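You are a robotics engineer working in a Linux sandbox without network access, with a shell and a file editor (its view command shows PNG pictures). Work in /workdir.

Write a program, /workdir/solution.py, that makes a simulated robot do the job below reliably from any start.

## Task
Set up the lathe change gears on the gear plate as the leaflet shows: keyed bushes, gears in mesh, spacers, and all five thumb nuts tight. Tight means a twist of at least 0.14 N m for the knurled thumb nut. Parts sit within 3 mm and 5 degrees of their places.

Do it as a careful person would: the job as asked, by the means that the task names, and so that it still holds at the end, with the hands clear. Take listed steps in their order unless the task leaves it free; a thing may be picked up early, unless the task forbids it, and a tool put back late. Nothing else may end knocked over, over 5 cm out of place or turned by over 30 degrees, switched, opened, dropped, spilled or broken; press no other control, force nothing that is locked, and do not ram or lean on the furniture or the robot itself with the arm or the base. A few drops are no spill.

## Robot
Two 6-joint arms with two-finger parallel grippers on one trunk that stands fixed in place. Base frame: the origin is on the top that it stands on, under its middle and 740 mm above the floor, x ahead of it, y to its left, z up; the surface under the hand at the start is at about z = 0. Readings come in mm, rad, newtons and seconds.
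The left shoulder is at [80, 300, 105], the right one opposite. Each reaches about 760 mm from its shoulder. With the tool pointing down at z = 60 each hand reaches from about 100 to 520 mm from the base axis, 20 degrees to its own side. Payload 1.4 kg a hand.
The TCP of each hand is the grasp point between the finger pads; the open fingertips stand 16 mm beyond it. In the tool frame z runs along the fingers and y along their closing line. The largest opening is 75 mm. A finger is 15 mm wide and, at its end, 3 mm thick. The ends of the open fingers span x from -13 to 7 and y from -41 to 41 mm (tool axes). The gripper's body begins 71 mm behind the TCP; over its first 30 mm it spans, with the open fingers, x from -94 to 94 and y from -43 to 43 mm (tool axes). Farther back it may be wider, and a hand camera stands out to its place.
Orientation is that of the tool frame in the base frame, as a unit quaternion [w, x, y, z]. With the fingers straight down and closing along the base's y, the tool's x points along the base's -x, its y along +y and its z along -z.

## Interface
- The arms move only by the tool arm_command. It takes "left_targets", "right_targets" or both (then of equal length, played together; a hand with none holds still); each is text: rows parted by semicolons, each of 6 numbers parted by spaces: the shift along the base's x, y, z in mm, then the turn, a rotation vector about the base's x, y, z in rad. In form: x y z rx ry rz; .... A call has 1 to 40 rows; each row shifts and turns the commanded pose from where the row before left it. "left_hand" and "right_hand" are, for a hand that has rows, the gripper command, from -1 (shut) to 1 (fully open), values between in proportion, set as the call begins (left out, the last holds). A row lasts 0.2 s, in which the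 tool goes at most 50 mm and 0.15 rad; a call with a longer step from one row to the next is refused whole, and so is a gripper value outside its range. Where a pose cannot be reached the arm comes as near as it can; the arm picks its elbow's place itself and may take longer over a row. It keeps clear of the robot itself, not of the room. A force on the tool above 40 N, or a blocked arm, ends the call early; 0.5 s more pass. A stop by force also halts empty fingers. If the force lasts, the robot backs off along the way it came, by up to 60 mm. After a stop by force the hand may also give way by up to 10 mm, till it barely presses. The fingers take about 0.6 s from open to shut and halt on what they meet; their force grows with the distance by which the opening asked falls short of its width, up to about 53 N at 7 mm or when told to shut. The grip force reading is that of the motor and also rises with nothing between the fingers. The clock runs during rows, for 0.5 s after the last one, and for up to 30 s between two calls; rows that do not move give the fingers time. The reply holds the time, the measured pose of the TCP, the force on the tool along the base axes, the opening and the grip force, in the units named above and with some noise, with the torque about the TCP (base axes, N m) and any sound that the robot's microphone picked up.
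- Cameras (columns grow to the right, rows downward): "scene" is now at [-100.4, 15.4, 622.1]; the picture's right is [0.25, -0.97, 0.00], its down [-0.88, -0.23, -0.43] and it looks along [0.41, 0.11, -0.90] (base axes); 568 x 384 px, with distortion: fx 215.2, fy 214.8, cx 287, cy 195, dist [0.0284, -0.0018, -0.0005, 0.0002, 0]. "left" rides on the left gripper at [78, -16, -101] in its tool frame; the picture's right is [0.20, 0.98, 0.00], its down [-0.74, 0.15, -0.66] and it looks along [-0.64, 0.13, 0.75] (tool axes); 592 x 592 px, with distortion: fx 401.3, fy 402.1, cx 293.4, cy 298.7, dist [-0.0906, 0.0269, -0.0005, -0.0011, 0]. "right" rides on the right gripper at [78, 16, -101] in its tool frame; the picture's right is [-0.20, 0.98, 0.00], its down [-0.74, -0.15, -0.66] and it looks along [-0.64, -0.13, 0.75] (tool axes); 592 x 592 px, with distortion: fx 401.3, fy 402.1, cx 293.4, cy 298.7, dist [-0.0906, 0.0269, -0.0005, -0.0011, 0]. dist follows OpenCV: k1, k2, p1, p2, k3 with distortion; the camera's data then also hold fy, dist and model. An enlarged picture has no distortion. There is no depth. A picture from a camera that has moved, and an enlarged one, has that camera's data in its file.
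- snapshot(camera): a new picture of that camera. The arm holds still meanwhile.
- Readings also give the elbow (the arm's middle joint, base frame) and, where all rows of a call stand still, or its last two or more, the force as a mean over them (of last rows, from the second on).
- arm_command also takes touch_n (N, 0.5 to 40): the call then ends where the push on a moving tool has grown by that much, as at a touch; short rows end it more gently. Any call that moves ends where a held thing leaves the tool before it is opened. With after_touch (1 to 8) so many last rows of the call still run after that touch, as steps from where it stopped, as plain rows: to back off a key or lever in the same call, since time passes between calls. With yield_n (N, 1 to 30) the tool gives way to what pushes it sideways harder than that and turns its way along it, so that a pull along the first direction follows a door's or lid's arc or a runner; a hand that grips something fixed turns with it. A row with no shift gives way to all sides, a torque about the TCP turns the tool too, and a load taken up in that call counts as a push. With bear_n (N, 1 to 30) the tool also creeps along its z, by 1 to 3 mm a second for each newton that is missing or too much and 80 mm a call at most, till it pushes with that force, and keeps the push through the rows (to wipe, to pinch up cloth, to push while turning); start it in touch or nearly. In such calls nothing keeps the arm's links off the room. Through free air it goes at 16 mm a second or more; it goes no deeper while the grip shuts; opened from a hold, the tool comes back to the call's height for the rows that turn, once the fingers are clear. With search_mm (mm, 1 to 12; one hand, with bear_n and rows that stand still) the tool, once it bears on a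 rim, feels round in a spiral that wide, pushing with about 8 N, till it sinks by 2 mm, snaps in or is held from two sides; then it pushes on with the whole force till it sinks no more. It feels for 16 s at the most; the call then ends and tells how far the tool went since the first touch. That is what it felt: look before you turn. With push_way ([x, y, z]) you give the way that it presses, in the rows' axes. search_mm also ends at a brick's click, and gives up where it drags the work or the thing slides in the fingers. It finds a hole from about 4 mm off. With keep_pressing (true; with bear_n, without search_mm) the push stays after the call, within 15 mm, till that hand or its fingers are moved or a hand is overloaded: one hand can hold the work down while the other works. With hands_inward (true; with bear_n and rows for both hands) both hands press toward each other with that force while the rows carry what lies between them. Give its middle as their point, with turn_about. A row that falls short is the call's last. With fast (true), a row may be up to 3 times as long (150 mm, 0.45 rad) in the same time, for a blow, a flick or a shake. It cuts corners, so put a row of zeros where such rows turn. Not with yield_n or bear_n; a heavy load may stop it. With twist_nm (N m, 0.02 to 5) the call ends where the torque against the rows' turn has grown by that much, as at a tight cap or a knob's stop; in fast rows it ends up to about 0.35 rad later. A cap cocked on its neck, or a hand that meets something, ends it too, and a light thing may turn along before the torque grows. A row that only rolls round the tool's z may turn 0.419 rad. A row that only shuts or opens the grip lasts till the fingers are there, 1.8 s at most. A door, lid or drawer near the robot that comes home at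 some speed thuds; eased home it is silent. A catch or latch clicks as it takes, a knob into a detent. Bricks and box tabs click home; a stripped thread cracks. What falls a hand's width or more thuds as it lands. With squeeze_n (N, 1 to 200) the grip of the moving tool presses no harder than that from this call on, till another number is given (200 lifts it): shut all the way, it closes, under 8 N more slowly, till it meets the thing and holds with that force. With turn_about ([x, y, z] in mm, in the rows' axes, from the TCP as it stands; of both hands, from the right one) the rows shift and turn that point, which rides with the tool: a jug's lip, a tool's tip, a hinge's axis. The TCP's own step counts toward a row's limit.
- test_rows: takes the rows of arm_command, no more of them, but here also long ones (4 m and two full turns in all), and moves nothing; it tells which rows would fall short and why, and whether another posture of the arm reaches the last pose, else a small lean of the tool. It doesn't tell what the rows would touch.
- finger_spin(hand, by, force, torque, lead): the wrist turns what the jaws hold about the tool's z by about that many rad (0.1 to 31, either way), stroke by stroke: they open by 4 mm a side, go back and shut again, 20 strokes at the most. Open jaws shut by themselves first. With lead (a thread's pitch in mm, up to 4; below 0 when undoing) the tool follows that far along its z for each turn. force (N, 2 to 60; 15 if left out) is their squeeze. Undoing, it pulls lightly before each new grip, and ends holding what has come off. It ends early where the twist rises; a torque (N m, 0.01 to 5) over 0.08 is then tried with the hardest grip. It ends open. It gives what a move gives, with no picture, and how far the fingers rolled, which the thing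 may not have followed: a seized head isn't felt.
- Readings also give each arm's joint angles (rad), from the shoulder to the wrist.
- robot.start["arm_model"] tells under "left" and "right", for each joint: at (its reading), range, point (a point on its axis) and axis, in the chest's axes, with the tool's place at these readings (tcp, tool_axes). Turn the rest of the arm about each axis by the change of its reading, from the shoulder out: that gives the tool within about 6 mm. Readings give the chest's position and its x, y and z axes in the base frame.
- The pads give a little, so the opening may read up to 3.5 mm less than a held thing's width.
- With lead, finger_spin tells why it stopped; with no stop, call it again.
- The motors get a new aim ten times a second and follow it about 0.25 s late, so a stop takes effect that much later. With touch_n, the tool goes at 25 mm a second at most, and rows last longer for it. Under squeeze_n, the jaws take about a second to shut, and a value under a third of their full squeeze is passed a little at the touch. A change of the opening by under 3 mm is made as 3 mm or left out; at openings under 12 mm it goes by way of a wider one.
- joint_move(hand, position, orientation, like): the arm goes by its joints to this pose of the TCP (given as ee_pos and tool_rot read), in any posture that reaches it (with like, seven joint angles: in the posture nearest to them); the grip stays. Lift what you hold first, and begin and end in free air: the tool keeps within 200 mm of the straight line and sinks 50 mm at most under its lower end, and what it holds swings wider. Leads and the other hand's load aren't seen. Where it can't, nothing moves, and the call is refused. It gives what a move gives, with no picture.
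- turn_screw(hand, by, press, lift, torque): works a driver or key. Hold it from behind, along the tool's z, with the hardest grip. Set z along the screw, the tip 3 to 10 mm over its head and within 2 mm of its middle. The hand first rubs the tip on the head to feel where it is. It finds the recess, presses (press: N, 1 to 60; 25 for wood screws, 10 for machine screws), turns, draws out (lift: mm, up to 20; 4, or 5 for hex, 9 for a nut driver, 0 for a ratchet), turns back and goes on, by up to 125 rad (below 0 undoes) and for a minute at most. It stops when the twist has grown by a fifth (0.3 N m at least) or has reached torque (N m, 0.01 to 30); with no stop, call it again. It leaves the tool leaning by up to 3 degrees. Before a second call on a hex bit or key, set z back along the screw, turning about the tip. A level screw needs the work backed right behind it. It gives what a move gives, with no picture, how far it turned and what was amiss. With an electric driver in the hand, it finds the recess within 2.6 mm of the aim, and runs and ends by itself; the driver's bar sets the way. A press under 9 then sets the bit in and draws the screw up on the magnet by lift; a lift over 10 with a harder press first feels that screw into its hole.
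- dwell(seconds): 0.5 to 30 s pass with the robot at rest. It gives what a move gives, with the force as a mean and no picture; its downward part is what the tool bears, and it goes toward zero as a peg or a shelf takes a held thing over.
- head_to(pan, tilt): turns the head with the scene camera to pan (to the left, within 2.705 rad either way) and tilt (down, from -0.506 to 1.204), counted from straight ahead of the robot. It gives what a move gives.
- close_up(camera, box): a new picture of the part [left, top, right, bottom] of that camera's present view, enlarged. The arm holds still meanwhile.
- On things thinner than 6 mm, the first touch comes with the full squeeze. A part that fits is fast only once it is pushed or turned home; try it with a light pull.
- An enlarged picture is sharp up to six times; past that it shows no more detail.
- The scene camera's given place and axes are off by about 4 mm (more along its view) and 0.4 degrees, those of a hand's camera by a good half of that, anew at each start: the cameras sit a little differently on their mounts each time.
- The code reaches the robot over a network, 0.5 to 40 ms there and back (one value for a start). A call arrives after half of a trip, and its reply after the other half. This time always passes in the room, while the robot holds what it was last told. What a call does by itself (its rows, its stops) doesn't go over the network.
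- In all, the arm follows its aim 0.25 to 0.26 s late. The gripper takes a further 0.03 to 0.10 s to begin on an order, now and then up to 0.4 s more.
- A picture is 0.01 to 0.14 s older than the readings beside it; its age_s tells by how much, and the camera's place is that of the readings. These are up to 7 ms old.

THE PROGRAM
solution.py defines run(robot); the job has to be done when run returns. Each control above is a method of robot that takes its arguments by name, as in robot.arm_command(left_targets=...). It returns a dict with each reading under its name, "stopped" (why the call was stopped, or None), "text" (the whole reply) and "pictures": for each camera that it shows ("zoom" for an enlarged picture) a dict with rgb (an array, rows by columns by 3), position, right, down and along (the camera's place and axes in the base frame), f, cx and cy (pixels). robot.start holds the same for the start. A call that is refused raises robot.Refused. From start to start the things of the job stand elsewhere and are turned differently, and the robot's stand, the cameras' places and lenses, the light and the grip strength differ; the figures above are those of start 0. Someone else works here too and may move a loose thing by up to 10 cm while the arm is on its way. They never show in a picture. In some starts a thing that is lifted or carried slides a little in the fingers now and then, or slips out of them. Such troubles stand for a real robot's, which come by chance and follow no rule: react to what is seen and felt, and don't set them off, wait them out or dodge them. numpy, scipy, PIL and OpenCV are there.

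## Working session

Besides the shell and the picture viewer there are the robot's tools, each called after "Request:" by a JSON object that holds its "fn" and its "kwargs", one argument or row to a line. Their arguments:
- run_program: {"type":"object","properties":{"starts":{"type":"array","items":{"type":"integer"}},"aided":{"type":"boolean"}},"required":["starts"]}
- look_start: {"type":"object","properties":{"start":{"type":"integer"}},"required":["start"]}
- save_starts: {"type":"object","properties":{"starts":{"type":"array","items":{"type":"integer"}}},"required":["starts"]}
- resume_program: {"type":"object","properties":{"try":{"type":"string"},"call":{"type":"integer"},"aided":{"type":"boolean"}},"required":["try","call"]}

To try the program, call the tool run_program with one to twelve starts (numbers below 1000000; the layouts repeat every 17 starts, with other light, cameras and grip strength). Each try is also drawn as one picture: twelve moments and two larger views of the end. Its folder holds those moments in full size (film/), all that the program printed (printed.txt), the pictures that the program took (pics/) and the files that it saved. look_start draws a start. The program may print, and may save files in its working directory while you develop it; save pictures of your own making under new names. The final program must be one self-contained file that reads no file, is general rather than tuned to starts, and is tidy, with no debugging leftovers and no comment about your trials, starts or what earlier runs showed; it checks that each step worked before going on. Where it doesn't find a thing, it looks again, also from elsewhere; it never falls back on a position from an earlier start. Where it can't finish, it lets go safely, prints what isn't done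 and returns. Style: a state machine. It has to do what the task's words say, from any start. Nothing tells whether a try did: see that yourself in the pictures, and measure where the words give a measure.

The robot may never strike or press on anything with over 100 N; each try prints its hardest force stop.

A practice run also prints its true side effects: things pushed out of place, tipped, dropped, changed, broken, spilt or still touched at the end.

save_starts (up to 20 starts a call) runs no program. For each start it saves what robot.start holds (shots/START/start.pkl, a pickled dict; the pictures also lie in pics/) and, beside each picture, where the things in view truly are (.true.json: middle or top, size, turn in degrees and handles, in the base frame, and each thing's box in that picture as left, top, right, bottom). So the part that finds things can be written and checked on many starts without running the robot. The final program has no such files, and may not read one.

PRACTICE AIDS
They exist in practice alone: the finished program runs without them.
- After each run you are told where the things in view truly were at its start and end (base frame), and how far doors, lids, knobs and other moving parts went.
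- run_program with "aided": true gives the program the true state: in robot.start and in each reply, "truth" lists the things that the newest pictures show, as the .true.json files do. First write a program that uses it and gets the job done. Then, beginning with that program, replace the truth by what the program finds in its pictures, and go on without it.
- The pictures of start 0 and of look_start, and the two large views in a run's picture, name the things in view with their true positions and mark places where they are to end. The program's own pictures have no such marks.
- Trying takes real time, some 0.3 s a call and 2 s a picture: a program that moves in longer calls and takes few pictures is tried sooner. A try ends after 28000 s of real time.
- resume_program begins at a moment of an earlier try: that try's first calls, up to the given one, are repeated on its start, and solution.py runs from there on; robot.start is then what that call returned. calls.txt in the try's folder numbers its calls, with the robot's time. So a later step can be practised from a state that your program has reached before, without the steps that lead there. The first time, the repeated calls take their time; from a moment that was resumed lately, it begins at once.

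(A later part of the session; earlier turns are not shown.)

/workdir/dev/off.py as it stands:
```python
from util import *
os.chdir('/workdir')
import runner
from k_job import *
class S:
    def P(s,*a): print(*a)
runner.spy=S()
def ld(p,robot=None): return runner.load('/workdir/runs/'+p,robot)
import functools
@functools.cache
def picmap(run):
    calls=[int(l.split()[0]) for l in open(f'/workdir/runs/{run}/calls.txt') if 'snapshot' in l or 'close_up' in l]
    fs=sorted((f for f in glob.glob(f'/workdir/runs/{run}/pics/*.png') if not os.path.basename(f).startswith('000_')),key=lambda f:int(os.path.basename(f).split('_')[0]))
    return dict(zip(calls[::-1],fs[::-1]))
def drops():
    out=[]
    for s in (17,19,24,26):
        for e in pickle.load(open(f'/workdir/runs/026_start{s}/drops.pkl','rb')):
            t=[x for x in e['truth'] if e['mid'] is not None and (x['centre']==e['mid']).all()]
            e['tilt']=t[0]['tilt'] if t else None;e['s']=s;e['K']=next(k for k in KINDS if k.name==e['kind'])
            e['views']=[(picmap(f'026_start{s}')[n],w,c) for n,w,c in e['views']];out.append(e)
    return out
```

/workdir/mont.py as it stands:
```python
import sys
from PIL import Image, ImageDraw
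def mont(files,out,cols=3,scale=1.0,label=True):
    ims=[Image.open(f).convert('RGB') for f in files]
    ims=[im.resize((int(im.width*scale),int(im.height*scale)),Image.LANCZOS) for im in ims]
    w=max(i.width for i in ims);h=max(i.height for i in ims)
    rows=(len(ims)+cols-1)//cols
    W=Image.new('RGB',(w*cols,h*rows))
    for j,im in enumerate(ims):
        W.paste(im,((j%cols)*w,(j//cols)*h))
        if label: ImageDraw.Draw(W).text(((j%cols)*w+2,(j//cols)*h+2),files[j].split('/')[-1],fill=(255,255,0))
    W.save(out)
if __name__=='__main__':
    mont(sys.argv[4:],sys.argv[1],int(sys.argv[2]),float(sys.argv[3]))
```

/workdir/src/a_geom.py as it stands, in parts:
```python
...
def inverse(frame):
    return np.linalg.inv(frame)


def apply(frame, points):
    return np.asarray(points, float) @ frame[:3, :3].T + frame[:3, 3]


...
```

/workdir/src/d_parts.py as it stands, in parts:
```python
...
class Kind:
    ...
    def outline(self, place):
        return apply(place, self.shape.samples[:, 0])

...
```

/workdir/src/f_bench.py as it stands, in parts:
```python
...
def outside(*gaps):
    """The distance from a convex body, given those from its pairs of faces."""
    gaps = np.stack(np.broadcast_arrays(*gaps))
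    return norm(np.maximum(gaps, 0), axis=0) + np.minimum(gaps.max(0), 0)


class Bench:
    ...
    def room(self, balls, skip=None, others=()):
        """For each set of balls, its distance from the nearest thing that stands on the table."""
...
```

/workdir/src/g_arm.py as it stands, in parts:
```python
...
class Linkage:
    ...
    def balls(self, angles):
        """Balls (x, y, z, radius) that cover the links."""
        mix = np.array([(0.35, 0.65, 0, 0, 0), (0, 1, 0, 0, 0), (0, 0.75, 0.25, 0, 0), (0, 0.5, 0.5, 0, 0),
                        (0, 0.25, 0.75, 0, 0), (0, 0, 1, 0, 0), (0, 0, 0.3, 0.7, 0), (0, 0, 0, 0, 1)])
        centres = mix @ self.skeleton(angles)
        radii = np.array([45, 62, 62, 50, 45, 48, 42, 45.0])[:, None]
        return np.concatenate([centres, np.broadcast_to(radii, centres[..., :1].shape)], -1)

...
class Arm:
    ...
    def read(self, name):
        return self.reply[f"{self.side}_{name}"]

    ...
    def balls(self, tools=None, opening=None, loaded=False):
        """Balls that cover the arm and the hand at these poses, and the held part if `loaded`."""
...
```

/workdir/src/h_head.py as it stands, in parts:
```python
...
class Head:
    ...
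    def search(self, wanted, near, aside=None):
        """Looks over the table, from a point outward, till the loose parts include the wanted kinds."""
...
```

```bash
cd /workdir; ./lg 030_start62 298 75 | grep -v " plate \|==" | cut -c1-120 | head -52;  python - <<'E'
import sys;sys.path.insert(0,'/workdir/dev');import os;os.chdir('dev')
from off import *
m=picmap('030_start62');os.system('python mont.py tmp/m.png 4 0.55 '+' '.join(m[k] for k in (329,343,379,516,597,683,724,515)))
E
cat src/c_vision.py | sed -n '/^def mark_scores/,/^def [a-ln-z]/p'
```

```text
[298 443s] see bush sh 0.94 lk 0.82 key 2.98 282 [0.15 0.35 0.48 -0.47 0. -0.31]
[298 443s] PLACED bush on stud 4 [-0.35 0.15 0.48 -0. -0.47 -0.32]
[298 443s] choice left 10.9 1 None [100.88 189.31 13.5 ] [-1.06 0.13 2.04 1.41 -0.07 -0.15] tilt 0.45 lean 0 15.7 29.7
[303 448s] see bush sh 0.98 lk 0.89 key 1.03 253 [-0.79 -1.07 0.72 -0.43 0.12 4.42]
[307 454s] see bush sh 0.95 lk 0.79 key 1.78 269 [0.33 0.26 -0.48 -0.51 -0.19 -5.2 ]
[311 464s] at grasp [0.08 -0.13 0.51 0.12 0.11 0.05]
[312 465s] gripped 16.5 49.9
[313 467s] aside [140. 0. 0.] 0 0.44999999999999973
[316 477s] down 6 1.0851021037472104
[320 484s] choice left 3.2 0 None [140. 0. 13.5] [-1.34 0.37 1.55 1.22 -0. 0.23] tilt 0.00 lean 0 15.7 29.7
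[325 490s] see bush sh 0.85 lk 0.77 key 0.21 288 [-2.97 -2.12 2.36 -0.87 0.4 3.39]
[329 496s] see bush sh 0.94 lk 0.78 key 0.67 280 [0.26 0.34 -0.78 -0.84 0.39 -0.08]
[331 501s] at grasp [-0.3 0.3 0.99 -0.22 -0.16 -0. ]
[332 502s] gripped 14.5 50.3
[334 504s] see bush sh 0.88 lk 0.48 key 0.47 177 [-0.09 -0.19 -1.39 -0.54 0.05 2.49]
[337 509s] see bush sh 0.91 lk 0.49 key 0.00 176 [0.02 -0. -0.03 0. -0.07 -0.14]
[338 509s] align 64.6 [1.01 -0.45 -0.39 0.14 -0.09 -0.36]
[340 512s] see bush sh 0.88 lk 0.49 key 0.00 178 [-0.03 -0.24 -0.24 -0.13 -0.03 -2.03]
[341 512s] align 64.6 [1. -0.8 -0.08 -0.16 -0.18 -2.43]
[343 516s] see bush sh 0.91 lk 0.45 key 0.00 183 [-0.07 -0.15 -2.6 6.16 -0.67 -5.14]
[344 516s] align 64.6 [0.49 0.16 -2.85 0.56 6.34 -5.28]
[346 521s] lower 58.5 [0.72 0.34 59.78 0. -0.07 -0.19] [-0.5, 0.2, -0.1]
[347 524s] lower 52.5 [0.6 1.03 53.19 0.13 -0.24 -0.18] [-0.6, 0.3, -0.3]
[348 526s] lower 46.5 [0.44 0.54 47.18 0.03 -0.31 0.07] [0.0, -0.5, -0.5]
[349 528s] lower 40.5 [1.1 -0.06 41.96 -0.06 -0.38 0.07] [1.3, -2.5, 1.7]
[350 531s] lower 34.5 [0.84 -0.05 38.27 0.1 -0.41 0.24] [-0.3, 0.5, 2.1]
[351 533s] lower 28.5 [1.23 -0.27 37.17 0.31 -0.67 0.09] [0.8, -0.9, 5.1]
[352 542s] wiggled [1.47 -0.26 35.56 0.05 -0.31 -0.25]
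[353 543s] lower 29.6 [1.53 -0.31 35.17 0.18 -0.49 -0.17] [-1.0, -0.7, 2.8]
[356 551s] see bush sh 0.96 lk 0.45 key 0.00 183 [0.12 0.23 -0.07 0.97 -0.53 3.97]
[357 551s] align 64.6 [0.46 0.98 -0.12 0.61 0.73 4.07]
[359 554s] see bush sh 0.91 lk 0.51 key 0.00 177 [0.13 0.83 2.89 -6.16 1.18 2.31]
[360 554s] align 64.6 [-0.3 0.16 2.55 -1.1 -6.2 2.4 ]
[362 558s] see bush sh 0.89 lk 0.48 key 0.00 174 [-0.05 -0.35 -0.44 0.04 -0. 7.82]
[363 558s] align 64.6 [-0.94 0.78 -0.25 0. -0.11 8.14]
[365 563s] lower 58.3 [0.57 1.24 59.3 0.03 0.05 0.09] [0.4, 0.2, 0.0]
[366 566s] lower 52.3 [0.52 0.47 52.39 -0.02 -0.11 0.09] [-0.5, 0.3, -0.3]
[367 568s] lower 46.3 [-0.17 0.79 46.8 -0.02 -0.11 -0.07] [-1.1, -0.3, -0.2]
[368 570s] lower 40.3 [0.23 -0.05 40.29 -0.02 -0.11 -0.16] [-0.8, 1.0, -0.5]
[369 573s] lower 34.3 [0.02 0.43 34.3 0.08 -0.05 -0.17] [-0.5, 0.4, -1.0]
[370 575s] lower 28.3 [-0.02 0.23 28.69 0.03 -0.2 -0.32] [-0.8, 0.0, -0.7]
[371 577s] lower 22.3 [-0.14 0.36 23.61 0.24 -0.09 -0.01] [0.6, -0.9, -0.5]
[372 579s] lower 18.0 [0.48 0.64 21.49 0.19 -0.24 -0.16] [-0.5, 0.2, 1.2]
[379 587s] see bush sh 0.88 lk 0.84 key 0.37 255 [-0.15 0.35 0.73 -0.69 -0.56 -123.62]
[379 587s] PLACED bush on stud 5 [-0.35 -0.15 0.73 0.42 -0.42 -123.62]
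[383 596s] see bush sh 0.90 lk 0.79 key 3.11 273 [0.11 -0.15 0.23 0.44 0.19 -2.4 ]
[383 596s] key -2.4042638234809135 -2.4042638234809135
[383 596s] choice left 3.3 0 None [380.83 537.12 5.5 ] [0.72 0.64 1.16 1.34 0. -0.92] tilt 0.00 lean 0 52 66.0
[388 601s] see gear 24 sh 0.93 lk 0.61 key 2.11 389 [0.28 0.53 -0.45 0.57 0.21 0.58]
[391 605s] see gear 24 sh 0.95 lk 0.62 key 1.44 385 [0.15 -0.32 0.27 0.56 0.07 0.09]
def mark_scores(view, shape, frame, yaws, blockers=()):
    """How well the key or keyway suits the picture with the part turned by each yaw."""
    scores = []
    for yaw in yaws:
        points, ways, marks = visible_edges([(shape, pose(turn_z(yaw)))], frame, blockers, marked=True)
        pixels, normals = view.trace(apply(frame, points), ways @ frame[:3, :3].T)
        ok = view.shows(pixels)
        width = max(1.2, 0.25 * view.focal[0] / frame[2, 3])
        scores.append((view.contrast(pixels[ok], normals[ok], width) - 0.12).sum() / np.sqrt(ok.sum() + 8))
    return np.array(scores)


def take_in(values, doubt, miss, fit, vague=(0.6,) * 3 + (0.15 * DEG,) * 3):
```

View /workdir/tmp/m.png

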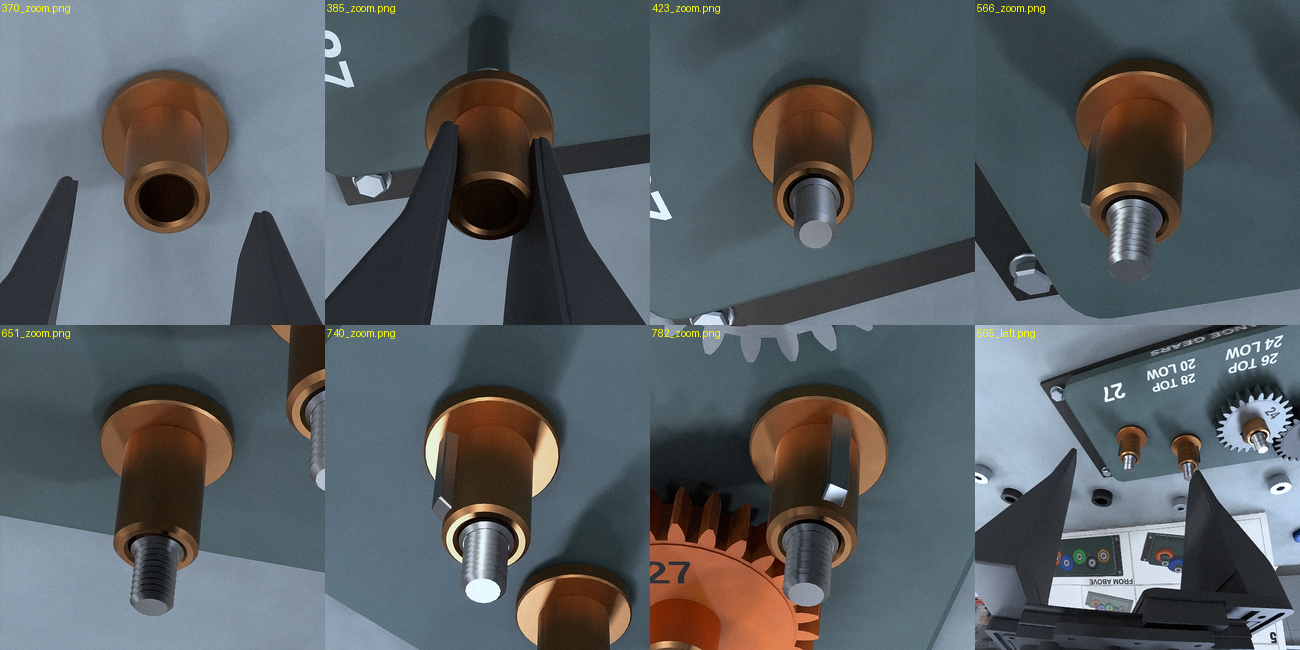

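```bash
cd /workdir; python - <<'E'
import glob,re,numpy as np
rows=[]
for f in sorted(glob.glob('runs/02[5-9]*/log.txt')+glob.glob('runs/03*/log.txt')):
    L=[l for l in open(f) if 'picture' not in l and 'settle' not in l]
    st=None
    for i,l in enumerate(L):
        if '== ' in l: st=l.split('== ')[1].split()[0]
        if st=='read_key' and ' see ' in l:
            m=re.search(r'key (-?[\d.]+) (\d+) \[(.*)\]',l);acc=' key ' in L[i+1] and 'see' not in L[i+1]
            rows.append((float(m[1]),int(m[2]),float(m[3].split()[-1]),acc,f[5:16],l.split()[0]))
print(len(rows))
for r in sorted(rows)[:45]: print(r)
print(np.histogram([r[0] for r in rows],np.arange(0,4,.25))[0])
print([r for r in rows if abs(r[2])>20 and r[0]>1.3])
E
```

```text
313
(-0.43, 265, -0.3, False, '027_start26', '[779')
(-0.38, 266, 3.83, False, '027_start26', '[753')
(-0.36, 266, 7.81, False, '027_start26', '[805')
(-0.33, 132, 1.63, False, '027_start19', '[911')
(-0.21, 282, 0.56, False, '027_start26', '[801')
(-0.19, 156, -0.62, False, '027_start19', '[955')
(-0.12, 139, 0.42, False, '027_start19', '[989')
(-0.07, 131, 3.28, False, '027_start19', '[963')
(-0.07, 155, -6.2, False, '027_start19', '[903')
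(-0.03, 141, 0.71, False, '027_start19', '[907')
(-0.02, 141, 3.81, False, '027_start19', '[985')
(0.0, 119, 0.02, False, '027_start19', '[993')
(0.0, 119, 0.22, False, '027_start19', '[915')
(0.0, 121, -0.32, False, '027_start19', '[967')
(0.07, 138, 8.13, False, '027_start19', '[937')
(0.1, 253, -6.98, True, '027_start26', '[813')
(0.15, 132, -4.19, False, '027_start19', '[959')
(0.16, 147, 1.01, False, '027_start19', '[997')
(0.18, 143, -2.13, False, '027_start19', '[933')
(0.2, 285, 1.87, False, '027_start26', '[745')
(0.26, 270, -2.58, False, '027_start26', '[767')
(0.3, 283, 1.35, False, '027_start26', '[771')
(0.38, 281, -2.21, False, '027_start26', '[741')
(0.4, 146, -73.16, False, '027_start19', '[981')
(0.43, 154, 42.65, False, '027_start19', '[929')
(0.44, 268, -4.7, False, '027_start26', '[783')
(0.44, 281, 0.97, False, '027_start26', '[797')
(0.5, 267, -108.44, False, '030_start62', '[589')
(0.51, 267, -4.81, False, '027_start26', '[757')
(0.53, 138, -4.03, True, '027_start19', '[923')
(0.55, 269, -102.89, False, '030_start62', '[593')
(0.58, 268, -3.57, False, '027_start26', '[809')
(0.62, 145, -111.55, False, '027_start19', '[919')
(0.65, 131, -56.48, False, '027_start19', '[941')
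(0.66, 276, 151.49, True, '027_start26', '[787')
(0.67, 138, -4.25, True, '027_start19', '[975')
(0.69, 268, -33.32, True, '027_start26', '[761')
(0.69, 270, -1.25, False, '027_start26', '[793')
(0.74, 139, -3.69, True, '027_start19', '[1001')
(0.8, 134, 45.16, False, '027_start19', '[971')
(0.83, 134, 45.91, False, '027_start19', '[945')
(0.83, 139, -3.44, True, '027_start19', '[949')
(0.91, 252, -144.61, True, '030_start62', '[597')
(0.91, 260, -136.13, True, '030_start62', '[516')
(1.02, 279, -1.26, False, '027_start26', '[775')
[ 9  7 12  5  2  1  6 19 40 56 50 48 32 15  0]
[(3.11, 269, 39.95, True, '030_start54', '[604'), (3.04, 278, 60.43, True, '030_start55', '[577'), (2.39, 267, 50.76, True, '030_start62', '[683'), (1.81, 266, -54.8, True, '030_start73', '[412'), (2.42, 274, -22.84, True, '030_start73', '[537')]
```

```bash
cd /workdir; cat > lf <<'E'
#!/bin/bash
# lf run from to : full log
grep -v "found\|  picture" /workdir/runs/$1/log.txt | awk -v a=$2 -v b=$3 '{n=substr($1,2)+0; if(n>=a && n<=b)print}' | sed 's/  */ /g; s/\[ /[/g; s/keyed //; s/thumb //; s/ t[0-9]* c[0-9]* m[0-9]*$//' | cut -c1-${4:-140}
E
chmod +x lf; ./lf 030_start54 208 262 | grep -v "fallen?\|comb"; echo; ./lf 030_start54 1322 1345
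```

```text
[208 292s] lower 22.9 [-0.71 0. 24.06 -0.08 -0.15 -0.04] [0.0, -0.2, -1.2]
[209 294s] lower 18.0 [-0.09 0.16 21.68 0.28 -0.13 -0.3 ] [-1.9, -0.4, 1.4]
[209 294s] == release bush on stud 3
[215 302s] plate 0.81 365 [-0.02 -0.39 -0.53 -0.24 -0.09 0.11]
[215 302s] == check bush on stud 3
[216 302s] see bush sh 0.93 lk 0.81 key 2.77 282 [0.05 0.33 0.57 -0.31 -0.27 -0.85]
[216 302s] PLACED bush on stud 3 [-0.2 0.27 0.57 -0.03 -0.41 -0.85]
[216 302s] == begin_step bush on stud 4
[216 302s] == choose bush on stud 4
[216 302s] choice right 5.4 0 None [542.47 -335.16 14.3 ] [-0.1 0.95 0.58 1.53 -0.12 0.96] tilt 0.15 lean 0 15.7 29.7
[216 302s] == approach bush on stud 4
[221 307s] see bush sh 0.87 lk 0.80 key 0.88 290 [0.38 -4.63 -0.86 -0.99 -0.15 0.54]
[222 307s] == take bush on stud 4
[223 310s] settle [-0.61 2.09 -0.47 0.13 0.06 -0.18]
[224 313s] settle [-2.01 -0.01 -4.87 0.11 0.75 0.29]
[225 316s] settle [1.79 -0.91 3.03 -0.08 -0.48 -0.06]
[226 318s] settle [1.29 0.39 5.13 0.02 -0.56 -0.21]
[227 318s] see bush sh 0.90 lk 0.81 key 1.03 287 [-0.15 2.21 0.18 -0.93 -0.21 2.28]
[230 326s] settle [-1.88 -0.82 -1.75 -0.18 0.26 0.18]
[231 329s] settle [1.52 0.98 1.75 -0.04 -0.24 -0.19]
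[232 332s] settle [-3.68 0.28 -3.95 0.18 0.85 0.07]
[233 334s] settle [1.92 -0.42 3.65 -0.16 -0.56 0.43]
[233 334s] SETBACK the fingers don't get down round the bush
[233 334s] == recover bush on stud 4
[235 341s] == survey bush on stud 4
[235 341s] == begin_step bush on stud 4
[235 341s] == choose bush on stud 4
[235 341s] choice right 5.4 0 None [542.7 -337.58 13.63] [-0.07 0.97 0.55 1.48 0.01 -0.1 ] tilt 0.15 lean 0 15.7 29.7
[235 341s] == approach bush on stud 4
[240 345s] see bush sh 0.88 lk 0.84 key 0.96 289 [1.12 2.01 0.69 0.11 -0.45 -20.85]
[240 345s] == choose bush on stud 4
[240 345s] choice right 5.4 0 None [543.82 -335.57 14.32] [-0.08 0.97 0.53 1.49 -0.04 0.25] tilt 0.15 lean 0 15.7 29.7
[240 345s] == approach bush on stud 4
[245 349s] see bush sh 0.89 lk 0.82 key 0.60 281 [-0.21 -1.76 -0.34 -0.36 -0.25 -3.81]
[246 349s] == take bush on stud 4
[247 352s] settle [-0.06 0.61 -4.81 0.34 0.43 -0.03]
[248 355s] settle [0.94 -1.39 5.39 -0.31 -0.47 -0.43]
[249 357s] settle [-1.56 0.71 -3.41 0.23 0.46 -0.04]
[250 360s] settle [2.24 1.31 6.59 -0.07 -0.76 0.08]
[251 360s] see bush sh 0.93 lk 0.84 key 0.29 275 [-0.3 0.16 -0.81 -0.5 -0.43 1.68]
[253 365s] at grasp [0.07 -0.7 -0.27 0.08 -0.27 0.28]
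[254 366s] gripped 14.4 57.4
[256 368s] see bush sh 0.85 lk 0.49 key 0.00 180 [-0.31 -0.05 -0.01 -0.39 -0.21 -2.46]
[256 368s] == put_on bush on stud 4
[258 374s] settle [-0. -0.95 -4.17 0.15 0.24 0. ]
[259 376s] settle [-1. -0.45 -1.27 -0.17 0.22 -0.01]
[260 376s] see bush sh 0.86 lk 0.50 key 0.00 181 [0.09 -0.37 -0.31 -0.02 -0.23 -5.14]
[261 376s] plate 0.96 307 [0.44 -0.18 -0.93 -0.24 -0.23 0.13]
[261 376s] align 64.6 [-0.21 -1.55 -0.7 0.11 0.11 -5.28]
[262 379s] settle [-0.84 0.09 0.56 0.01 0.07 -0.14]

[1322 2269s] ! arm_command ['stopped in row 17 (right hand): the torque grew by the amount asked; the commanded pose is now the measured one
[1322 2269s] stroke stopped in row 17 (right hand): the torque grew by the amount asked; the commanded pose is now the measured one 2.26 h 4
[1323 2270s] tighten -0.05 tq 0.280 0.1 22.7
[1324 2271s] tighten -0.14 tq 0.250 0.1 22.7
[1325 2272s] tighten -0.20 tq 0.660 0.1 22.7
[1325 2272s] == release nut on stud 3
[1331 2280s] plate 0.47 283 [1.46 1.13 -2.13 0.63 -0.58 -0.14]
[1331 2280s] SETBACK the right hand doesn't see the plate
[1331 2280s] == recover nut on stud 3
[1336 2285s] plate 0.85 262 [-0.05 0.26 -0.02 -0.1 -0.34 0. ]
[1336 2285s] == check nut on stud 3
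[1337 2285s] see nut sh 0.94 lk 0.67 key 0.00 221 [-0.16 0.49 0.93 -0.16 -0.08 0.24]
[1337 2285s] PLACED nut on stud 3 [-0.46 0.23 0.94 -0.06 -0.17 0.24]
[1337 2285s] == begin_step nut on stud 4
[1337 2285s] == choose nut on stud 4
[1337 2285s] choice right 5.5 0 None [547.42 -465.47 7.5 ] [-0.25 1. 0.52 1.62 0. -2.01] tilt 0.00 lean 0 24 38.0
[1337 2285s] == approach nut on stud 4
[1342 2293s] see nut sh 0.85 lk 0.63 key 0.00 222 [1.6 -2.78 0.61 0.1 0.13 -2.13]
[1342 2293s] == choose nut on stud 4
[1342 2293s] choice right 7.7 1 None [548.99 -468.21 8.02] [-0.46 0.96 0.62 1.51 0.14 1.88] tilt 0.15 lean 0 24 38.0
[1342 2293s] == approach nut on stud 4
```

```bash
cd /workdir; ./lf 030_start55 1500 2500 | grep "DROP\|TRUTH\|SETB\|choice\|aside\|PLACED\|refused\|gripped" | cut -c1-150 | grep -v "gripped 22" | head -60
```

```text
[1546 2634s] choice left 8.1 1 None [369.97 53.59 11.16] [-0.45 0.77 1.05 1.44 -0.39 -0.57] tilt 0.40 lean 90 24 38.0
[1553 2650s] choice left 14.1 2 None [371.89 51.92 12.7 ] [-0.65 0.53 1.3 1.19 0.14 -0.82] tilt 0.18 lean 90 24 38.0
[1566 2670s] gripped 21.5 55.5
[1567 2672s] == set_aside nut on stud 5
[1567 2672s] aside [160. 20. 12.42] 92 0.15000000000000036
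[1574 2688s] choice right 3.7 1 None [165.3 14.7 12. ] [0.78 0.33 1.95 0.87 0.72 1.56] tilt 0.72 lean 90 24 38.0
[1591 2726s] SETBACK something is in the way of the right hand
[1593 2732s] choice right 3.9 1 None [164.96 12.08 9.93] [0.98 0.18 1.89 0.9 0.72 -1.32] tilt 0.74 lean 89 24 38.0
[1607 2758s] gripped 21.5 56.1
[1608 2760s] == set_aside nut on stud 5
[1608 2760s] aside [140. 0. 1.81] 10 0.6499999999999999
[1615 2781s] choice left 3.5 0 None [140. -0. 7.5] [-1.17 0.21 1.78 1.15 -0. -1.63] tilt 0.00 lean 0 24 38.0
[1623 2794s] choice left 3.3 0 None [141.27 2.45 8.31] [-1.16 0.2 1.79 1.15 0. -1.63] tilt 0.00 lean 0 24 38.0
[1640 2818s] DROPPED [234.17 85.8 74.55] 0
[1643 2819s] TRUTH [([369.0, 208.0, 57.0], 0)]
[1643 2819s] SETBACK injected drop
[1700 2857s] SETBACK no nut is within reach
[1821 2933s] SETBACK no nut is within reach
[2113 3298s] SETBACK the left arm did not get through: out of reach
[2341 3544s] choice right 4.8 1 None [142.2 -36.69 12.07] [1.26 -0.24 2.26 0.58 0.03 -0.05] tilt 0.53 lean 89 24 38.0
[2355 3582s] gripped 21.5 56.1
[2356 3583s] == set_aside nut on stud 5
[2356 3583s] aside [140. 0. 3.83] 22 0.6499999999999999
[2363 3601s] choice left 3.5 0 None [140. -0. 7.5] [-1.17 0.2 1.8 1.14 -0. -1.7 ] tilt 0.00 lean 0 24 38.0
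[2371 3615s] choice left 3.3 0 None [139.59 4.05 8.65] [-1.17 0.19 1.81 1.15 0. -1.68] tilt 0.00 lean 0 24 38.0
[2384 3635s] SETBACK the left arm did not get through: stopped in row 6 (left hand): the held thing left the tool; the commanded pose is now
[2402 3661s] choice left 3.3 0 None [144.01 5.64 7.5 ] [-1.26 0.36 1.59 1.2 0. -0.25] tilt 0.00 lean 0 24 38.0
[2414 3680s] gripped 21.5 56.0
[2419 3689s] DROPPED [214.18 70.47 72.63] 1
[2422 3690s] TRUTH [([369.0, 208.0, 57.0], 0), ([300.0, 142.0, 57.0], 0), ([323.0, 191.0, 57.0], 0)]
[2422 3690s] SETBACK injected drop
[2433 3708s] choice left 3.3 0 None [129.19 5.12 7.5 ] [-1.3 0.35 1.6 1.19 0. -0.26] tilt 0.00 lean 0 24 38.0
[2439 3719s] choice right 15.5 2 None [129.02 4.74 8.43] [0.88 0.42 1.81 1.11 0.66 1.27] tilt 0.68 lean 179 24 38.0
[2455 3755s] == set_aside nut on stud 5
[2455 3755s] aside [140. 0. 13.58] 98 0.7500000000000009
[2462 3775s] choice left 3.8 1 None [134.7 5.3 11.97] [-1.52 -0.17 2.29 0.42 0.47 -0.59] tilt 0.74 lean 90 24 38.0
[2478 3812s] gripped 21.5 56.1
[2479 3813s] == set_aside nut on stud 5
[2479 3813s] aside [320. 440. 1.81] 10 0.6499999999999995
[2486 3835s] choice left 3.2 0 None [320. 440. 7.5] [0.64 0.15 1.85 1.14 -0. -1.65] tilt 0.00 lean 0 24 38.0
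[2493 3838s] choice left 3.2 0 None [326.72 438.11 8.96] [0.62 0.18 1.82 1.15 0. -1.6 ] tilt 0.00 lean 0 24 38.0
```

```bash
cd /workdir; ./lf 030_start64 1400 2500 | grep "DROP\|TRUTH\|SETB\|choice\|aside\|PLACED\|refused\|gripped" | cut -c1-150 | grep -v "gripped 22" | head -60; grep TRUTH runs/030_start64/log.txt runs/030_start55/log.txt | cut -c1-420
```

```text
[1417 2449s] gripped 21.9 60.3
[1437 2485s] PLACED nut on stud 3 [0.24 -0.1 0.4 0.18 0.17 0.37]
[1437 2485s] choice left 4.4 0 None [399.01 51.88 7.5 ] [-0.73 0.59 1.24 1.31 -0. 1.73] tilt 0.00 lean 0 24 38.0
[1442 2491s] choice left 4.3 0 None [395.89 49.41 5.76] [-0.74 0.57 1.28 1.29 -0. 1.83] tilt 0.00 lean 0 24 38.0
[1473 2549s] gripped 21.3 59.8
[1490 2588s] gripped 21.3 60.3
[1510 2633s] gripped 21.3 60.3
[1528 2676s] gripped 21.3 60.5
[1546 2719s] gripped 21.3 60.1
[1566 2755s] PLACED nut on stud 4 [-0.09 -0.34 0.85 0.15 -0.35 -0.16]
[1566 2755s] choice left 5.0 0 None [201.19 -150.49 7.5 ] [-1.35 0.79 0.91 1.44 -0. 1.89] tilt 0.00 lean 0 24 38.0
[1582 2784s] gripped 21.4 60.3
[1588 2797s] DROPPED [255.26 60.02 108.01] 51
[1591 2799s] TRUTH [([323.0, 191.0, 57.0], 0), ([102.0, -53.0, 11.0], 90), ([369.0, 208.0, 57.0], 0)]
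[1592 2802s] SETBACK injected drop
[1618 2819s] choice left 4.1 3 None [424.19 269.79 7.5 ] [0.01 0.52 1.33 1.29 0. -0.86] tilt 0.00 lean 0 24.0 28.0
[1624 2835s] SETBACK the nut is not where it was
[1635 2858s] choice left 10.5 3 None [423.8 269.5 7.5] [-0. 0.55 1.31 1.29 0. -0.7 ] tilt 0.00 lean 0 24.0 28.0
[1641 2868s] SETBACK the nut is not where it was
[1943 3217s] SETBACK the left arm did not get through: out of reach
[1957 3246s] SETBACK no nut is within reach
[1968 3270s] SETBACK no nut is within reach
runs/030_start64/log.txt:[952 1549s] TRUTH []
runs/030_start64/log.txt:[1591 2799s] TRUTH [([323.0, 191.0, 57.0], 0), ([102.0, -53.0, 11.0], 90), ([369.0, 208.0, 57.0], 0)]
runs/030_start55/log.txt:[1443 2558s] TRUTH [([369.0, 208.0, 57.0], 0)]
runs/030_start55/log.txt:[1643 2819s] TRUTH [([369.0, 208.0, 57.0], 0)]
runs/030_start55/log.txt:[2422 3690s] TRUTH [([369.0, 208.0, 57.0], 0), ([300.0, 142.0, 57.0], 0), ([323.0, 191.0, 57.0], 0)]
runs/030_start55/log.txt:[2515 3870s] TRUTH [([369.0, 208.0, 57.0], 0), ([300.0, 142.0, 57.0], 0), ([323.0, 191.0, 57.0], 0)]
```

```bash
cd /workdir; grep -v "  picture" runs/030_start64/log.txt | awk '{n=substr($1,2)+0; if(n>=1592)print}' | sed 's/  */ /g; s/\[ /[/g; s/keyed //; s/thumb //; s/ t[0-9]* c[0-9]* m[0-9]*$//' | grep -v "settle\| plate \|see nut sh 0.[0-5]" | awk '/fallen/{split($0,a,"] ");split(a[3],b,"[+ ]"); if(b[1]+b[2]<1.05){n++;next}} {if(n)print "   ("n" weak)";n=0;print}' | sed -E 's/(comb \[[^]]*\]).*/\1/' | cut -c1-130 | head -90
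```

```text
[1592 2802s] SETBACK injected drop
[1592 2802s] == recover nut on stud 5
[1597 2810s] == check nut on stud 5
[1601 2810s] == survey nut on stud 5
[1606 2819s] found nut 0.89 True [424.38 269.69 3.22] -3
[1608 2819s] found spacer 0.90 False [187.99 122.01 0.55] 113
[1614 2819s] found nut 0.94 True [423.99 269.55 3.57] -7
[1618 2819s] found nut 0.98 True [424.19 269.79 3.33] -8
[1618 2819s] == begin_step nut on stud 5
[1618 2819s] == choose nut on stud 5
[1618 2819s] choice left 4.1 3 None [424.19 269.79 7.5 ] [0.01 0.52 1.33 1.29 0. -0.86] tilt 0.00 lean 0 24.0 28.0
[1618 2819s] == approach nut on stud 5
   (1 weak)
[1624 2835s] == forget nut on stud 5
[1624 2835s] SETBACK the nut is not where it was
[1624 2835s] == recover nut on stud 5
[1629 2848s] == check nut on stud 5
[1633 2848s] == survey nut on stud 5
[1635 2858s] found nut 0.96 True [423.8 269.5 3.85] -6
[1635 2858s] == begin_step nut on stud 5
[1635 2858s] == choose nut on stud 5
[1635 2858s] choice left 10.5 3 None [423.8 269.5 7.5] [-0. 0.55 1.31 1.29 0. -0.7 ] tilt 0.00 lean 0 24.0 28.0
[1635 2858s] == approach nut on stud 5
   (1 weak)
[1641 2868s] == forget nut on stud 5
[1641 2868s] SETBACK the nut is not where it was
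[1641 2868s] == recover nut on stud 5
[1646 2882s] == check nut on stud 5
[1650 2882s] == survey nut on stud 5
[1652 2891s] found nut 0.91 True [423.23 269.32 4.47] -8
[1702 2918s] comb [423.8 269.5 30. ]
   (16 weak)
[1719 2918s] fallen? nut [380.77 198.96 50.21] 0.93+0.65 222 [367.43 204.6 59.06] 1
   (1 weak)
[1721 2918s] fallen? nut [350.25 218.62 45. ] 0.84+0.60 224 [367.58 204.62 59.03] 1
[1722 2918s] fallen? nut [367.58 204.62 59.03] 0.94+0.64 223 [367.47 204.68 59.15] 1
   (1 weak)
[1724 2918s] fallen? nut [355.89 179.02 45. ] 0.85+0.63 224 [367.47 204.73 59.24] 1
[1725 2918s] fallen? nut [367.47 204.73 59.24] 0.94+0.66 223 [367.57 204.72 59.2 ] 1
   (3 weak)
[1729 2918s] fallen? nut [310.65 212.97 55. ] 0.82+0.61 219 [321.67 188.31 59.05] 1
[1730 2918s] fallen? nut [321.67 188.31 59.05] 0.88+0.64 219 [321.72 188.28 59.05] 1
   (2 weak)
[1735 2948s] comb [389.85 224.26 45. ]
[1736 2948s] fallen? nut [389.85 224.26 45. ] 0.88+0.62 218 [366.86 204.39 57.84] 1
[1737 2948s] fallen? nut [366.86 204.39 57.84] 0.96+0.63 223 [366.64 204.5 57.97] 1
   (4 weak)
[1742 2948s] fallen? nut [316.29 173.37 70. ] 0.87+0.57 225 [320.59 188.2 57.84] 1
[1743 2948s] fallen? nut [320.59 188.2 57.84] 0.91+0.62 220 [320.69 188.18 57.76] 0
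   (1 weak)
[1745 2948s] fallen? nut [321.94 133.77 55. ] 0.84+0.60 220 [297.83 139.47 57.52] 1
[1746 2948s] fallen? nut [297.83 139.47 57.52] 0.86+0.64 220 [297.77 139.53 57.58] 0
[1747 2948s] fallen? nut [276.69 167.73 50. ] 0.80+0.59 221 [298. 139.39 57.35] 1
[1748 2948s] fallen? nut [298. 139.39 57.35] 0.86+0.65 219 [297.78 139.57 57.55] 0
[1751 2964s] comb [514.29 201.59 10. ]
   (3 weak)
[1757 2969s] comb [491.71 359.99 10. ]
[1760 2972s] comb [293.71 331.77 10. ]
   (2 weak)
[1765 2977s] comb [582.2 292.08 10. ]
[1768 2980s] comb [361.62 422.26 10. ]
[1771 2983s] comb [485.98 116.75 10. ]
   (14 weak)
[1788 2999s] comb [282.34 128.13 55. ]
[1789 2999s] fallen? nut [282.34 128.13 55. ] 0.86+0.61 222 [298.07 140.5 56.07] 1
[1790 2999s] fallen? nut [298.07 140.5 56.07] 0.93+0.63 218 [297.85 140.67 56.42] 0
   (16 weak)
[1809 3021s] comb [225.8 241.28 10. ]
   (5 weak)
[1817 3029s] comb [514.38 484.44 10. ]
[1820 3033s] comb [457.67 31.91 30. ]
   (19 weak)
[1842 3055s] comb [350.33 501.46 10. ]
[1845 3058s] comb [672.69 224.17 10. ]
[1848 3061s] comb [599.22 456.13 10. ]
[1851 3064s] comb [678.33 184.57 10. ]
   (2 weak)
[1856 3071s] comb [644.46 422.17 10. ]
[1860 3085s] comb [146.6 229.99 10. ]
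   (3 weak)
[1867 3101s] comb [197.58 439.28 10. ]
   (2 weak)
[1872 3107s] comb [423.71 -13.34 55. ]
   (7 weak)
[1882 3117s] comb [299.27 9.33 10. ]
[1885 3120s] comb [616.07 54.49 10. ]
   (3 weak)
[1889 3120s] fallen? nut [626.79 -16.67 1.43] 0.60+0.46 225 [662.77 -37.73 -22.55] 16
[1890 3120s] fallen? nut [662.77 -37.73 -22.55] 0.69+0.51 224 [659.56 -36.43 -20.53] 16
   (2 weak)
```

```bash
cd /workdir; cat > lw <<'E'
#!/bin/bash
grep -v "  picture" /workdir/runs/$1/log.txt | awk -v a=$2 -v b=$3 '{n=substr($1,2)+0; if(n>=a&&n<=b)print}' | sed 's/  */ /g; s/\[ /[/g; s/keyed //; s/thumb //; s/ t[0-9]* c[0-9]* m[0-9]*$//' | grep -v "settle\| plate \|see nut sh 0.[0-5]" | awk '/fallen/{split($0,a,"] ");split(a[3],b,"[+ ]"); if(b[1]+b[2]<1.05){n++;next}} {if(n)printf "(%d weak) ",n;n=0;print}' | sed -E 's/(comb \[[^]]*\]).*/\1/' | cut -c1-130
E
chmod +x lw; ./lw 030_start55 1685 1701; echo; ./lw 030_start55 1810 1822; echo; ./lw 030_start64 1944 1968
```

```text
[1694 2857s] comb [233.18 86.15 30. ]
(1 weak) [1696 2857s] fallen? nut [244.84 108.6 18.16] 0.64+0.43 145 [239.89 120.78 21.21] 32
(2 weak) [1699 2857s] fallen? nut [231.74 117.28 27.93] 0.74+0.44 129 [236.63 116.36 24.04] 35
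[1700 2857s] fallen? nut [236.63 116.36 24.04] 0.63+0.44 135 [245.53 115.64 16.35] 33
[1700 2857s] == begin_step nut on stud 5
[1700 2857s] == choose nut on stud 5
[1700 2857s] SETBACK no nut is within reach
[1700 2857s] == recover nut on stud 5

[1810 2933s] fallen? nut [374.35 253.52 16.44] 0.63+0.53 142 [382.53 249.76 10.56] 31
[1811 2933s] fallen? nut [382.53 249.76 10.56] 0.56+0.53 147 [375.96 249.96 14.88] 30
(3 weak) [1815 2933s] fallen? nut [375.95 228.56 45. ] 0.94+0.62 223 [363.06 208.32 52.48] 0
[1816 2933s] fallen? nut [363.06 208.32 52.48] 0.95+0.66 223 [362.94 208.33 52.43] 0
(3 weak) [1820 2933s] fallen? nut [366.57 257.12 20.71] 0.64+0.58 144 [384.43 249.25 8.34] 30
[1821 2933s] fallen? nut [384.43 249.25 8.34] 0.59+0.52 157 [376.43 249.81 13.93] 29
[1821 2933s] == begin_step nut on stud 5
[1821 2933s] == choose nut on stud 5
[1821 2933s] SETBACK no nut is within reach
[1821 2933s] == recover nut on stud 5

[1949 3234s] == check nut on stud 5
[1953 3234s] == survey nut on stud 5
[1957 3246s] found nut 1.00 True [420.19 266.75 3.54] 3
[1957 3246s] == begin_step nut on stud 5
[1957 3246s] == choose nut on stud 5
[1957 3246s] SETBACK no nut is within reach
[1957 3246s] == recover nut on stud 5
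[1962 3261s] == check nut on stud 5
[1966 3261s] == survey nut on stud 5
[1968 3270s] found nut 0.99 True [419.96 266.44 4.09] 0
[1968 3270s] == begin_step nut on stud 5
[1968 3270s] == choose nut on stud 5
[1968 3270s] SETBACK no nut is within reach
[1968 3270s] == recover nut on stud 5
```

```bash
cd /workdir; ./lf 030_start55 1580 1591 | cut -c1-110; echo; ./lf 030_start57 2440 2530 | grep -v "fallen.* 0\.[0-5][0-9]+\|comb\|== " | cut -c1-130 | head -60; grep TRUTH runs/030_start57/log.txt | tail -1 | cut -c1-300
```

```text
[1580 2704s] fallen? nut [165.3 14.7 12. ] 0.86+0.39 195 [164.75 12.5 9.14] 90
[1581 2704s] fallen? nut [164.75 12.5 9.14] 0.85+0.47 193 [164.88 12.49 9.58] 90
[1582 2704s] fallen? nut [164.88 12.49 9.58] 0.86+0.49 195 [164.95 12.5 9.58] 90
[1583 2704s] == take nut on stud 5
[1584 2710s] settle [-0.05 -0.31 1.14 0.09 -0.07 0.03]
[1585 2710s] see nut sh 0.88 lk 0.61 key 0.00 182 [0.01 -0.42 0.36 -0.63 0.71 -0.08]
[1588 2717s] settle [2.52 1.37 2.89 0.17 -0.37 -0.48]
[1589 2720s] settle [1.62 1.07 2.89 0.29 -0.24 0.03]
[1590 2723s] settle [1.82 1.37 3.09 0.41 -0.13 -0.13]
[1591 2726s] settle [1.52 1.27 2.89 0.49 -0.33 -0.05]
[1591 2726s] SETBACK something is in the way of the right hand
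[1591 2726s] == recover nut on stud 5

[2452 3565s] fallen? nut [316.58 181.16 55. ] 0.90+0.58 217 [294.48 164.74 59.63] 1
[2453 3565s] fallen? nut [294.48 164.74 59.63] 0.95+0.58 216 [294.48 164.75 59.68] 1
[2458 3599s] fallen? nut [215.6 116.33 10. ] 0.86+0.47 228 [210.62 101.61 13.05] 90
[2459 3599s] fallen? nut [210.62 101.61 13.05] 0.88+0.47 225 [210.62 101.66 13.2 ] 90
[2459 3599s] choice left 6.7 1 None [210.62 101.66 13.2 ] [-0.73 -0.54 2.54 0.49 -0.44 0.89] tilt 0.77 lean 89 24 38.0
[2464 3607s] fallen? nut [210.62 101.66 13.2 ] 0.77+0.42 221 [210.47 101.2 11.14] 93
[2465 3607s] fallen? nut [210.47 101.2 11.14] 0.83+0.45 221 [210.5 101.64 11.39] 93
[2466 3607s] fallen? nut [210.5 101.64 11.39] 0.82+0.44 221 [210.53 101.56 11.43] 93
[2468 3613s] settle [0.32 0.01 1.1 0.09 -0.26 0.17]
[2469 3613s] see nut sh 0.91 lk 0.56 key 0.00 218 [-0.71 0.52 -0.34 3.01 -0.15 0.36]
[2472 3621s] settle [0.75 0.43 3.47 -0.11 -0.04 -0.1 ]
[2473 3624s] settle [0.25 0.23 3.27 -0.32 -0. 0.39]
[2473 3624s] SETBACK something is in the way of the left hand
[2475 3630s] choice left 8.1 1 None [209.75 102.17 11.45] [-0.99 -0.34 2.33 0.69 -0.06 0.72] tilt 0.47 lean 90 24 38.0
[2480 3634s] see nut sh 0.85 lk 0.53 key 0.00 212 [0.08 -0.54 0.88 0.06 0.22 -0.3 ]
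[2482 3637s] settle [-0.66 0.88 0.4 -0.07 0.22 -0.03]
[2483 3637s] see nut sh 0.92 lk 0.52 key 0.00 213 [0.56 0.2 -0.25 0.03 0.08 0.35]
[2486 3644s] settle [0.13 1.93 2.38 0.31 0.03 0.37]
[2487 3647s] settle [-0.57 0.93 2.18 0.26 -0.16 -0.18]
[2488 3650s] settle [-0.37 0.93 2.08 0.21 0.27 -0.11]
[2489 3653s] settle [-0.47 0.93 2.08 0. 0. 0.09]
[2489 3653s] SETBACK something is in the way of the left hand
[2491 3659s] choice left 11.2 1 None [210.39 101.84 12.09] [-0.72 -0.54 2.55 0.47 -0.45 0.89] tilt 0.78 lean 90 24 38.0
[2496 3662s] see nut sh 0.86 lk 0.46 key 0.00 220 [-0.16 0.5 -0.54 0.19 0.25 -0.12]
[2498 3666s] settle [1.58 -2.23 -4.73 -0.53 -0.01 -0.36]
[2499 3668s] settle [0.38 -0.83 0.87 -0.3 -0.13 0.07]
[2500 3668s] see nut sh 0.95 lk 0.56 key 0.00 221 [-0.89 -0.39 -0.07 -0.13 0.21 -0.19]
[2503 3676s] settle [-0.1 2.06 3.31 0.41 0.55 0.51]
[2504 3679s] settle [-0.5 2.16 2.51 0.07 0.4 0.45]
[2504 3679s] SETBACK something is in the way of the left hand
[2506 3686s] choice left 9.2 1 None [209.37 101.95 11.49] [-0.62 -0.48 2.53 0.68 -0.2 -2.08] tilt 0.45 lean 90 24 38.0
[2511 3694s] see nut sh 0.78 lk 0.52 key 0.00 149 [0.28 -0.96 0.77 1.84 0.21 -0.08]
[2511 3694s] choice left 8.3 1 None [209.67 100.99 12.5 ] [-0.86 -0.14 2.13 0.91 -0.26 0.79] tilt 0.36 lean 88 24 38.0
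[2516 3702s] see nut sh 0.88 lk 0.50 key 0.00 217 [0.62 -0.41 -0.08 -1.64 0.59 -0.04]
[2518 3705s] settle [-0.52 0.24 -0.09 0.12 0.2 -0.16]
[2519 3705s] see nut sh 0.91 lk 0.55 key 0.00 217 [0.45 0.9 0.12 -0.07 0.33 0.18]
[2522 3713s] settle [-0.93 1. -1.08 0.14 0.25 0.24]
[2523 3716s] settle [-0.53 1.2 -0.18 -0.07 0.05 -0.06]
[2524 3718s] settle [-0.83 0.7 -0.28 0.13 0.19 -0.08]
[2525 3721s] settle [-0.93 -0.6 -0.28 0.13 0.19 -0.08]
[2525 3721s] at grasp [-0.93 -0.64 -0.32 0.13 0.2 -0.08]
[2526 3722s] gripped 21.3 52.2
[2527 3724s] aside [300. 480. 5.09] 30 0.6499999999999995
[2529 3735s] settle [-0.08 -0.65 -2.29 -0.3 0.85 -0.12]
[2530 3738s] down 6 0.5120378035194584
[2367 3523s] TRUTH [([314.0, 208.0, 57.0], 0), ([294.0, 251.0, 57.0], 0), ([293.0, 163.0, 57.0], 0)]
```

```bash
cd /workdir/dev; cat > t_.py <<'E'
from off import *
for p in ('030_start55/st/1591_recover.pkl','030_start57/st/2473_recover.pkl','030_start57/st/2489_recover.pkl','030_start57/st/2504_recover.pkl'):
    j=ld(p);h=j.hand;pl=j.plan
    for nm,T in (('plan',pl.tool),('now',h.tool)):
        b=h.balls(T);hz=b[:,2]-b[:,3];g=np.array([j.bench.room(x[None],pl.part) for x in b])
        loc=apply(inverse(pl.part.pose),b[:,:3]);gp=outside(np.hypot(loc[:,0],loc[:,1])-12,abs(loc[:,2]-7.5)-7.5)-b[:,3]
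        print(p[4:22],nm,'low %.1f (%d) floor %.1f'%(hz.min(),hz.argmin(),NUT.outline(pl.part.pose)[:,2].min()),'room %.1f (%d)'%(g.min(),g.argmin()),b[g.argmin()],'part %.1f'%gp.min(),'y.z %.2f'%T[2,1],h.read('wrist_force'),h.read('moment'))
E
python t_.py; cd ..; python - <<'E'
import sys;sys.path.insert(0,'/workdir/dev');import os;os.chdir('dev')
from off import *
m=picmap('030_start57');n=picmap('030_start55');os.system('python mont.py tmp/m.png 4 0.5 '+' '.join([n[1585]]+[m[k] for k in (2469,2483,2500)]))
E
```

```text
start55/st/1591_re plan low -8.3 (41) floor -2.1 room 47.9 (40) [242.32 -19.33  31.86  17.  ] part 6.3 y.z -0.00 [3.2, 0.4, 8.3] [-0.98, -0.41, 0.2]
start55/st/1591_re now low -6.0 (20) floor -2.1 room 46.9 (38) [230.7  -10.67  18.25  10.  ] part 4.2 y.z 0.01 [3.2, 0.4, 8.3] [-0.98, -0.41, 0.2]
start57/st/2473_re plan low -1.0 (0) floor -0.6 room 2.8 (27) [231.   110.09  20.61   3.2 ] part 6.5 y.z 0.26 [-2.1, 7.4, 8.3] [-0.02, 0.11, -0.18]
start57/st/2473_re now low 2.3 (0) floor -0.6 room 2.7 (27) [231.2  110.47  23.9    3.2 ] part 5.4 y.z 0.26 [-2.1, 7.4, 8.3] [-0.02, 0.11, -0.18]
start57/st/2489_re plan low 0.1 (0) floor 0.1 room 2.7 (24) [231.42 105.36  17.26   2.8 ] part 6.4 y.z 0.26 [-3.5, 5.8, 11.6] [0.01, 0.23, -0.13]
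start57/st/2489_re now low 2.2 (0) floor 0.1 room 3.2 (24) [230.94 106.29  19.33   2.8 ] part 6.5 y.z 0.26 [-3.5, 5.8, 11.6] [0.01, 0.23, -0.13]
start57/st/2504_re plan low -0.9 (0) floor -0.5 room 3.1 (27) [230.66 109.76  20.65   3.2 ] part 6.5 y.z 0.26 [-2.4, 9.1, 14.1] [0.14, 0.29, -0.23]
start57/st/2504_re now low 1.7 (0) floor -0.5 room 3.6 (27) [230.22 112.05  22.98   3.2 ] part 6.4 y.z 0.25 [-2.4, 9.1, 14.1] [0.14, 0.29, -0.23]
```

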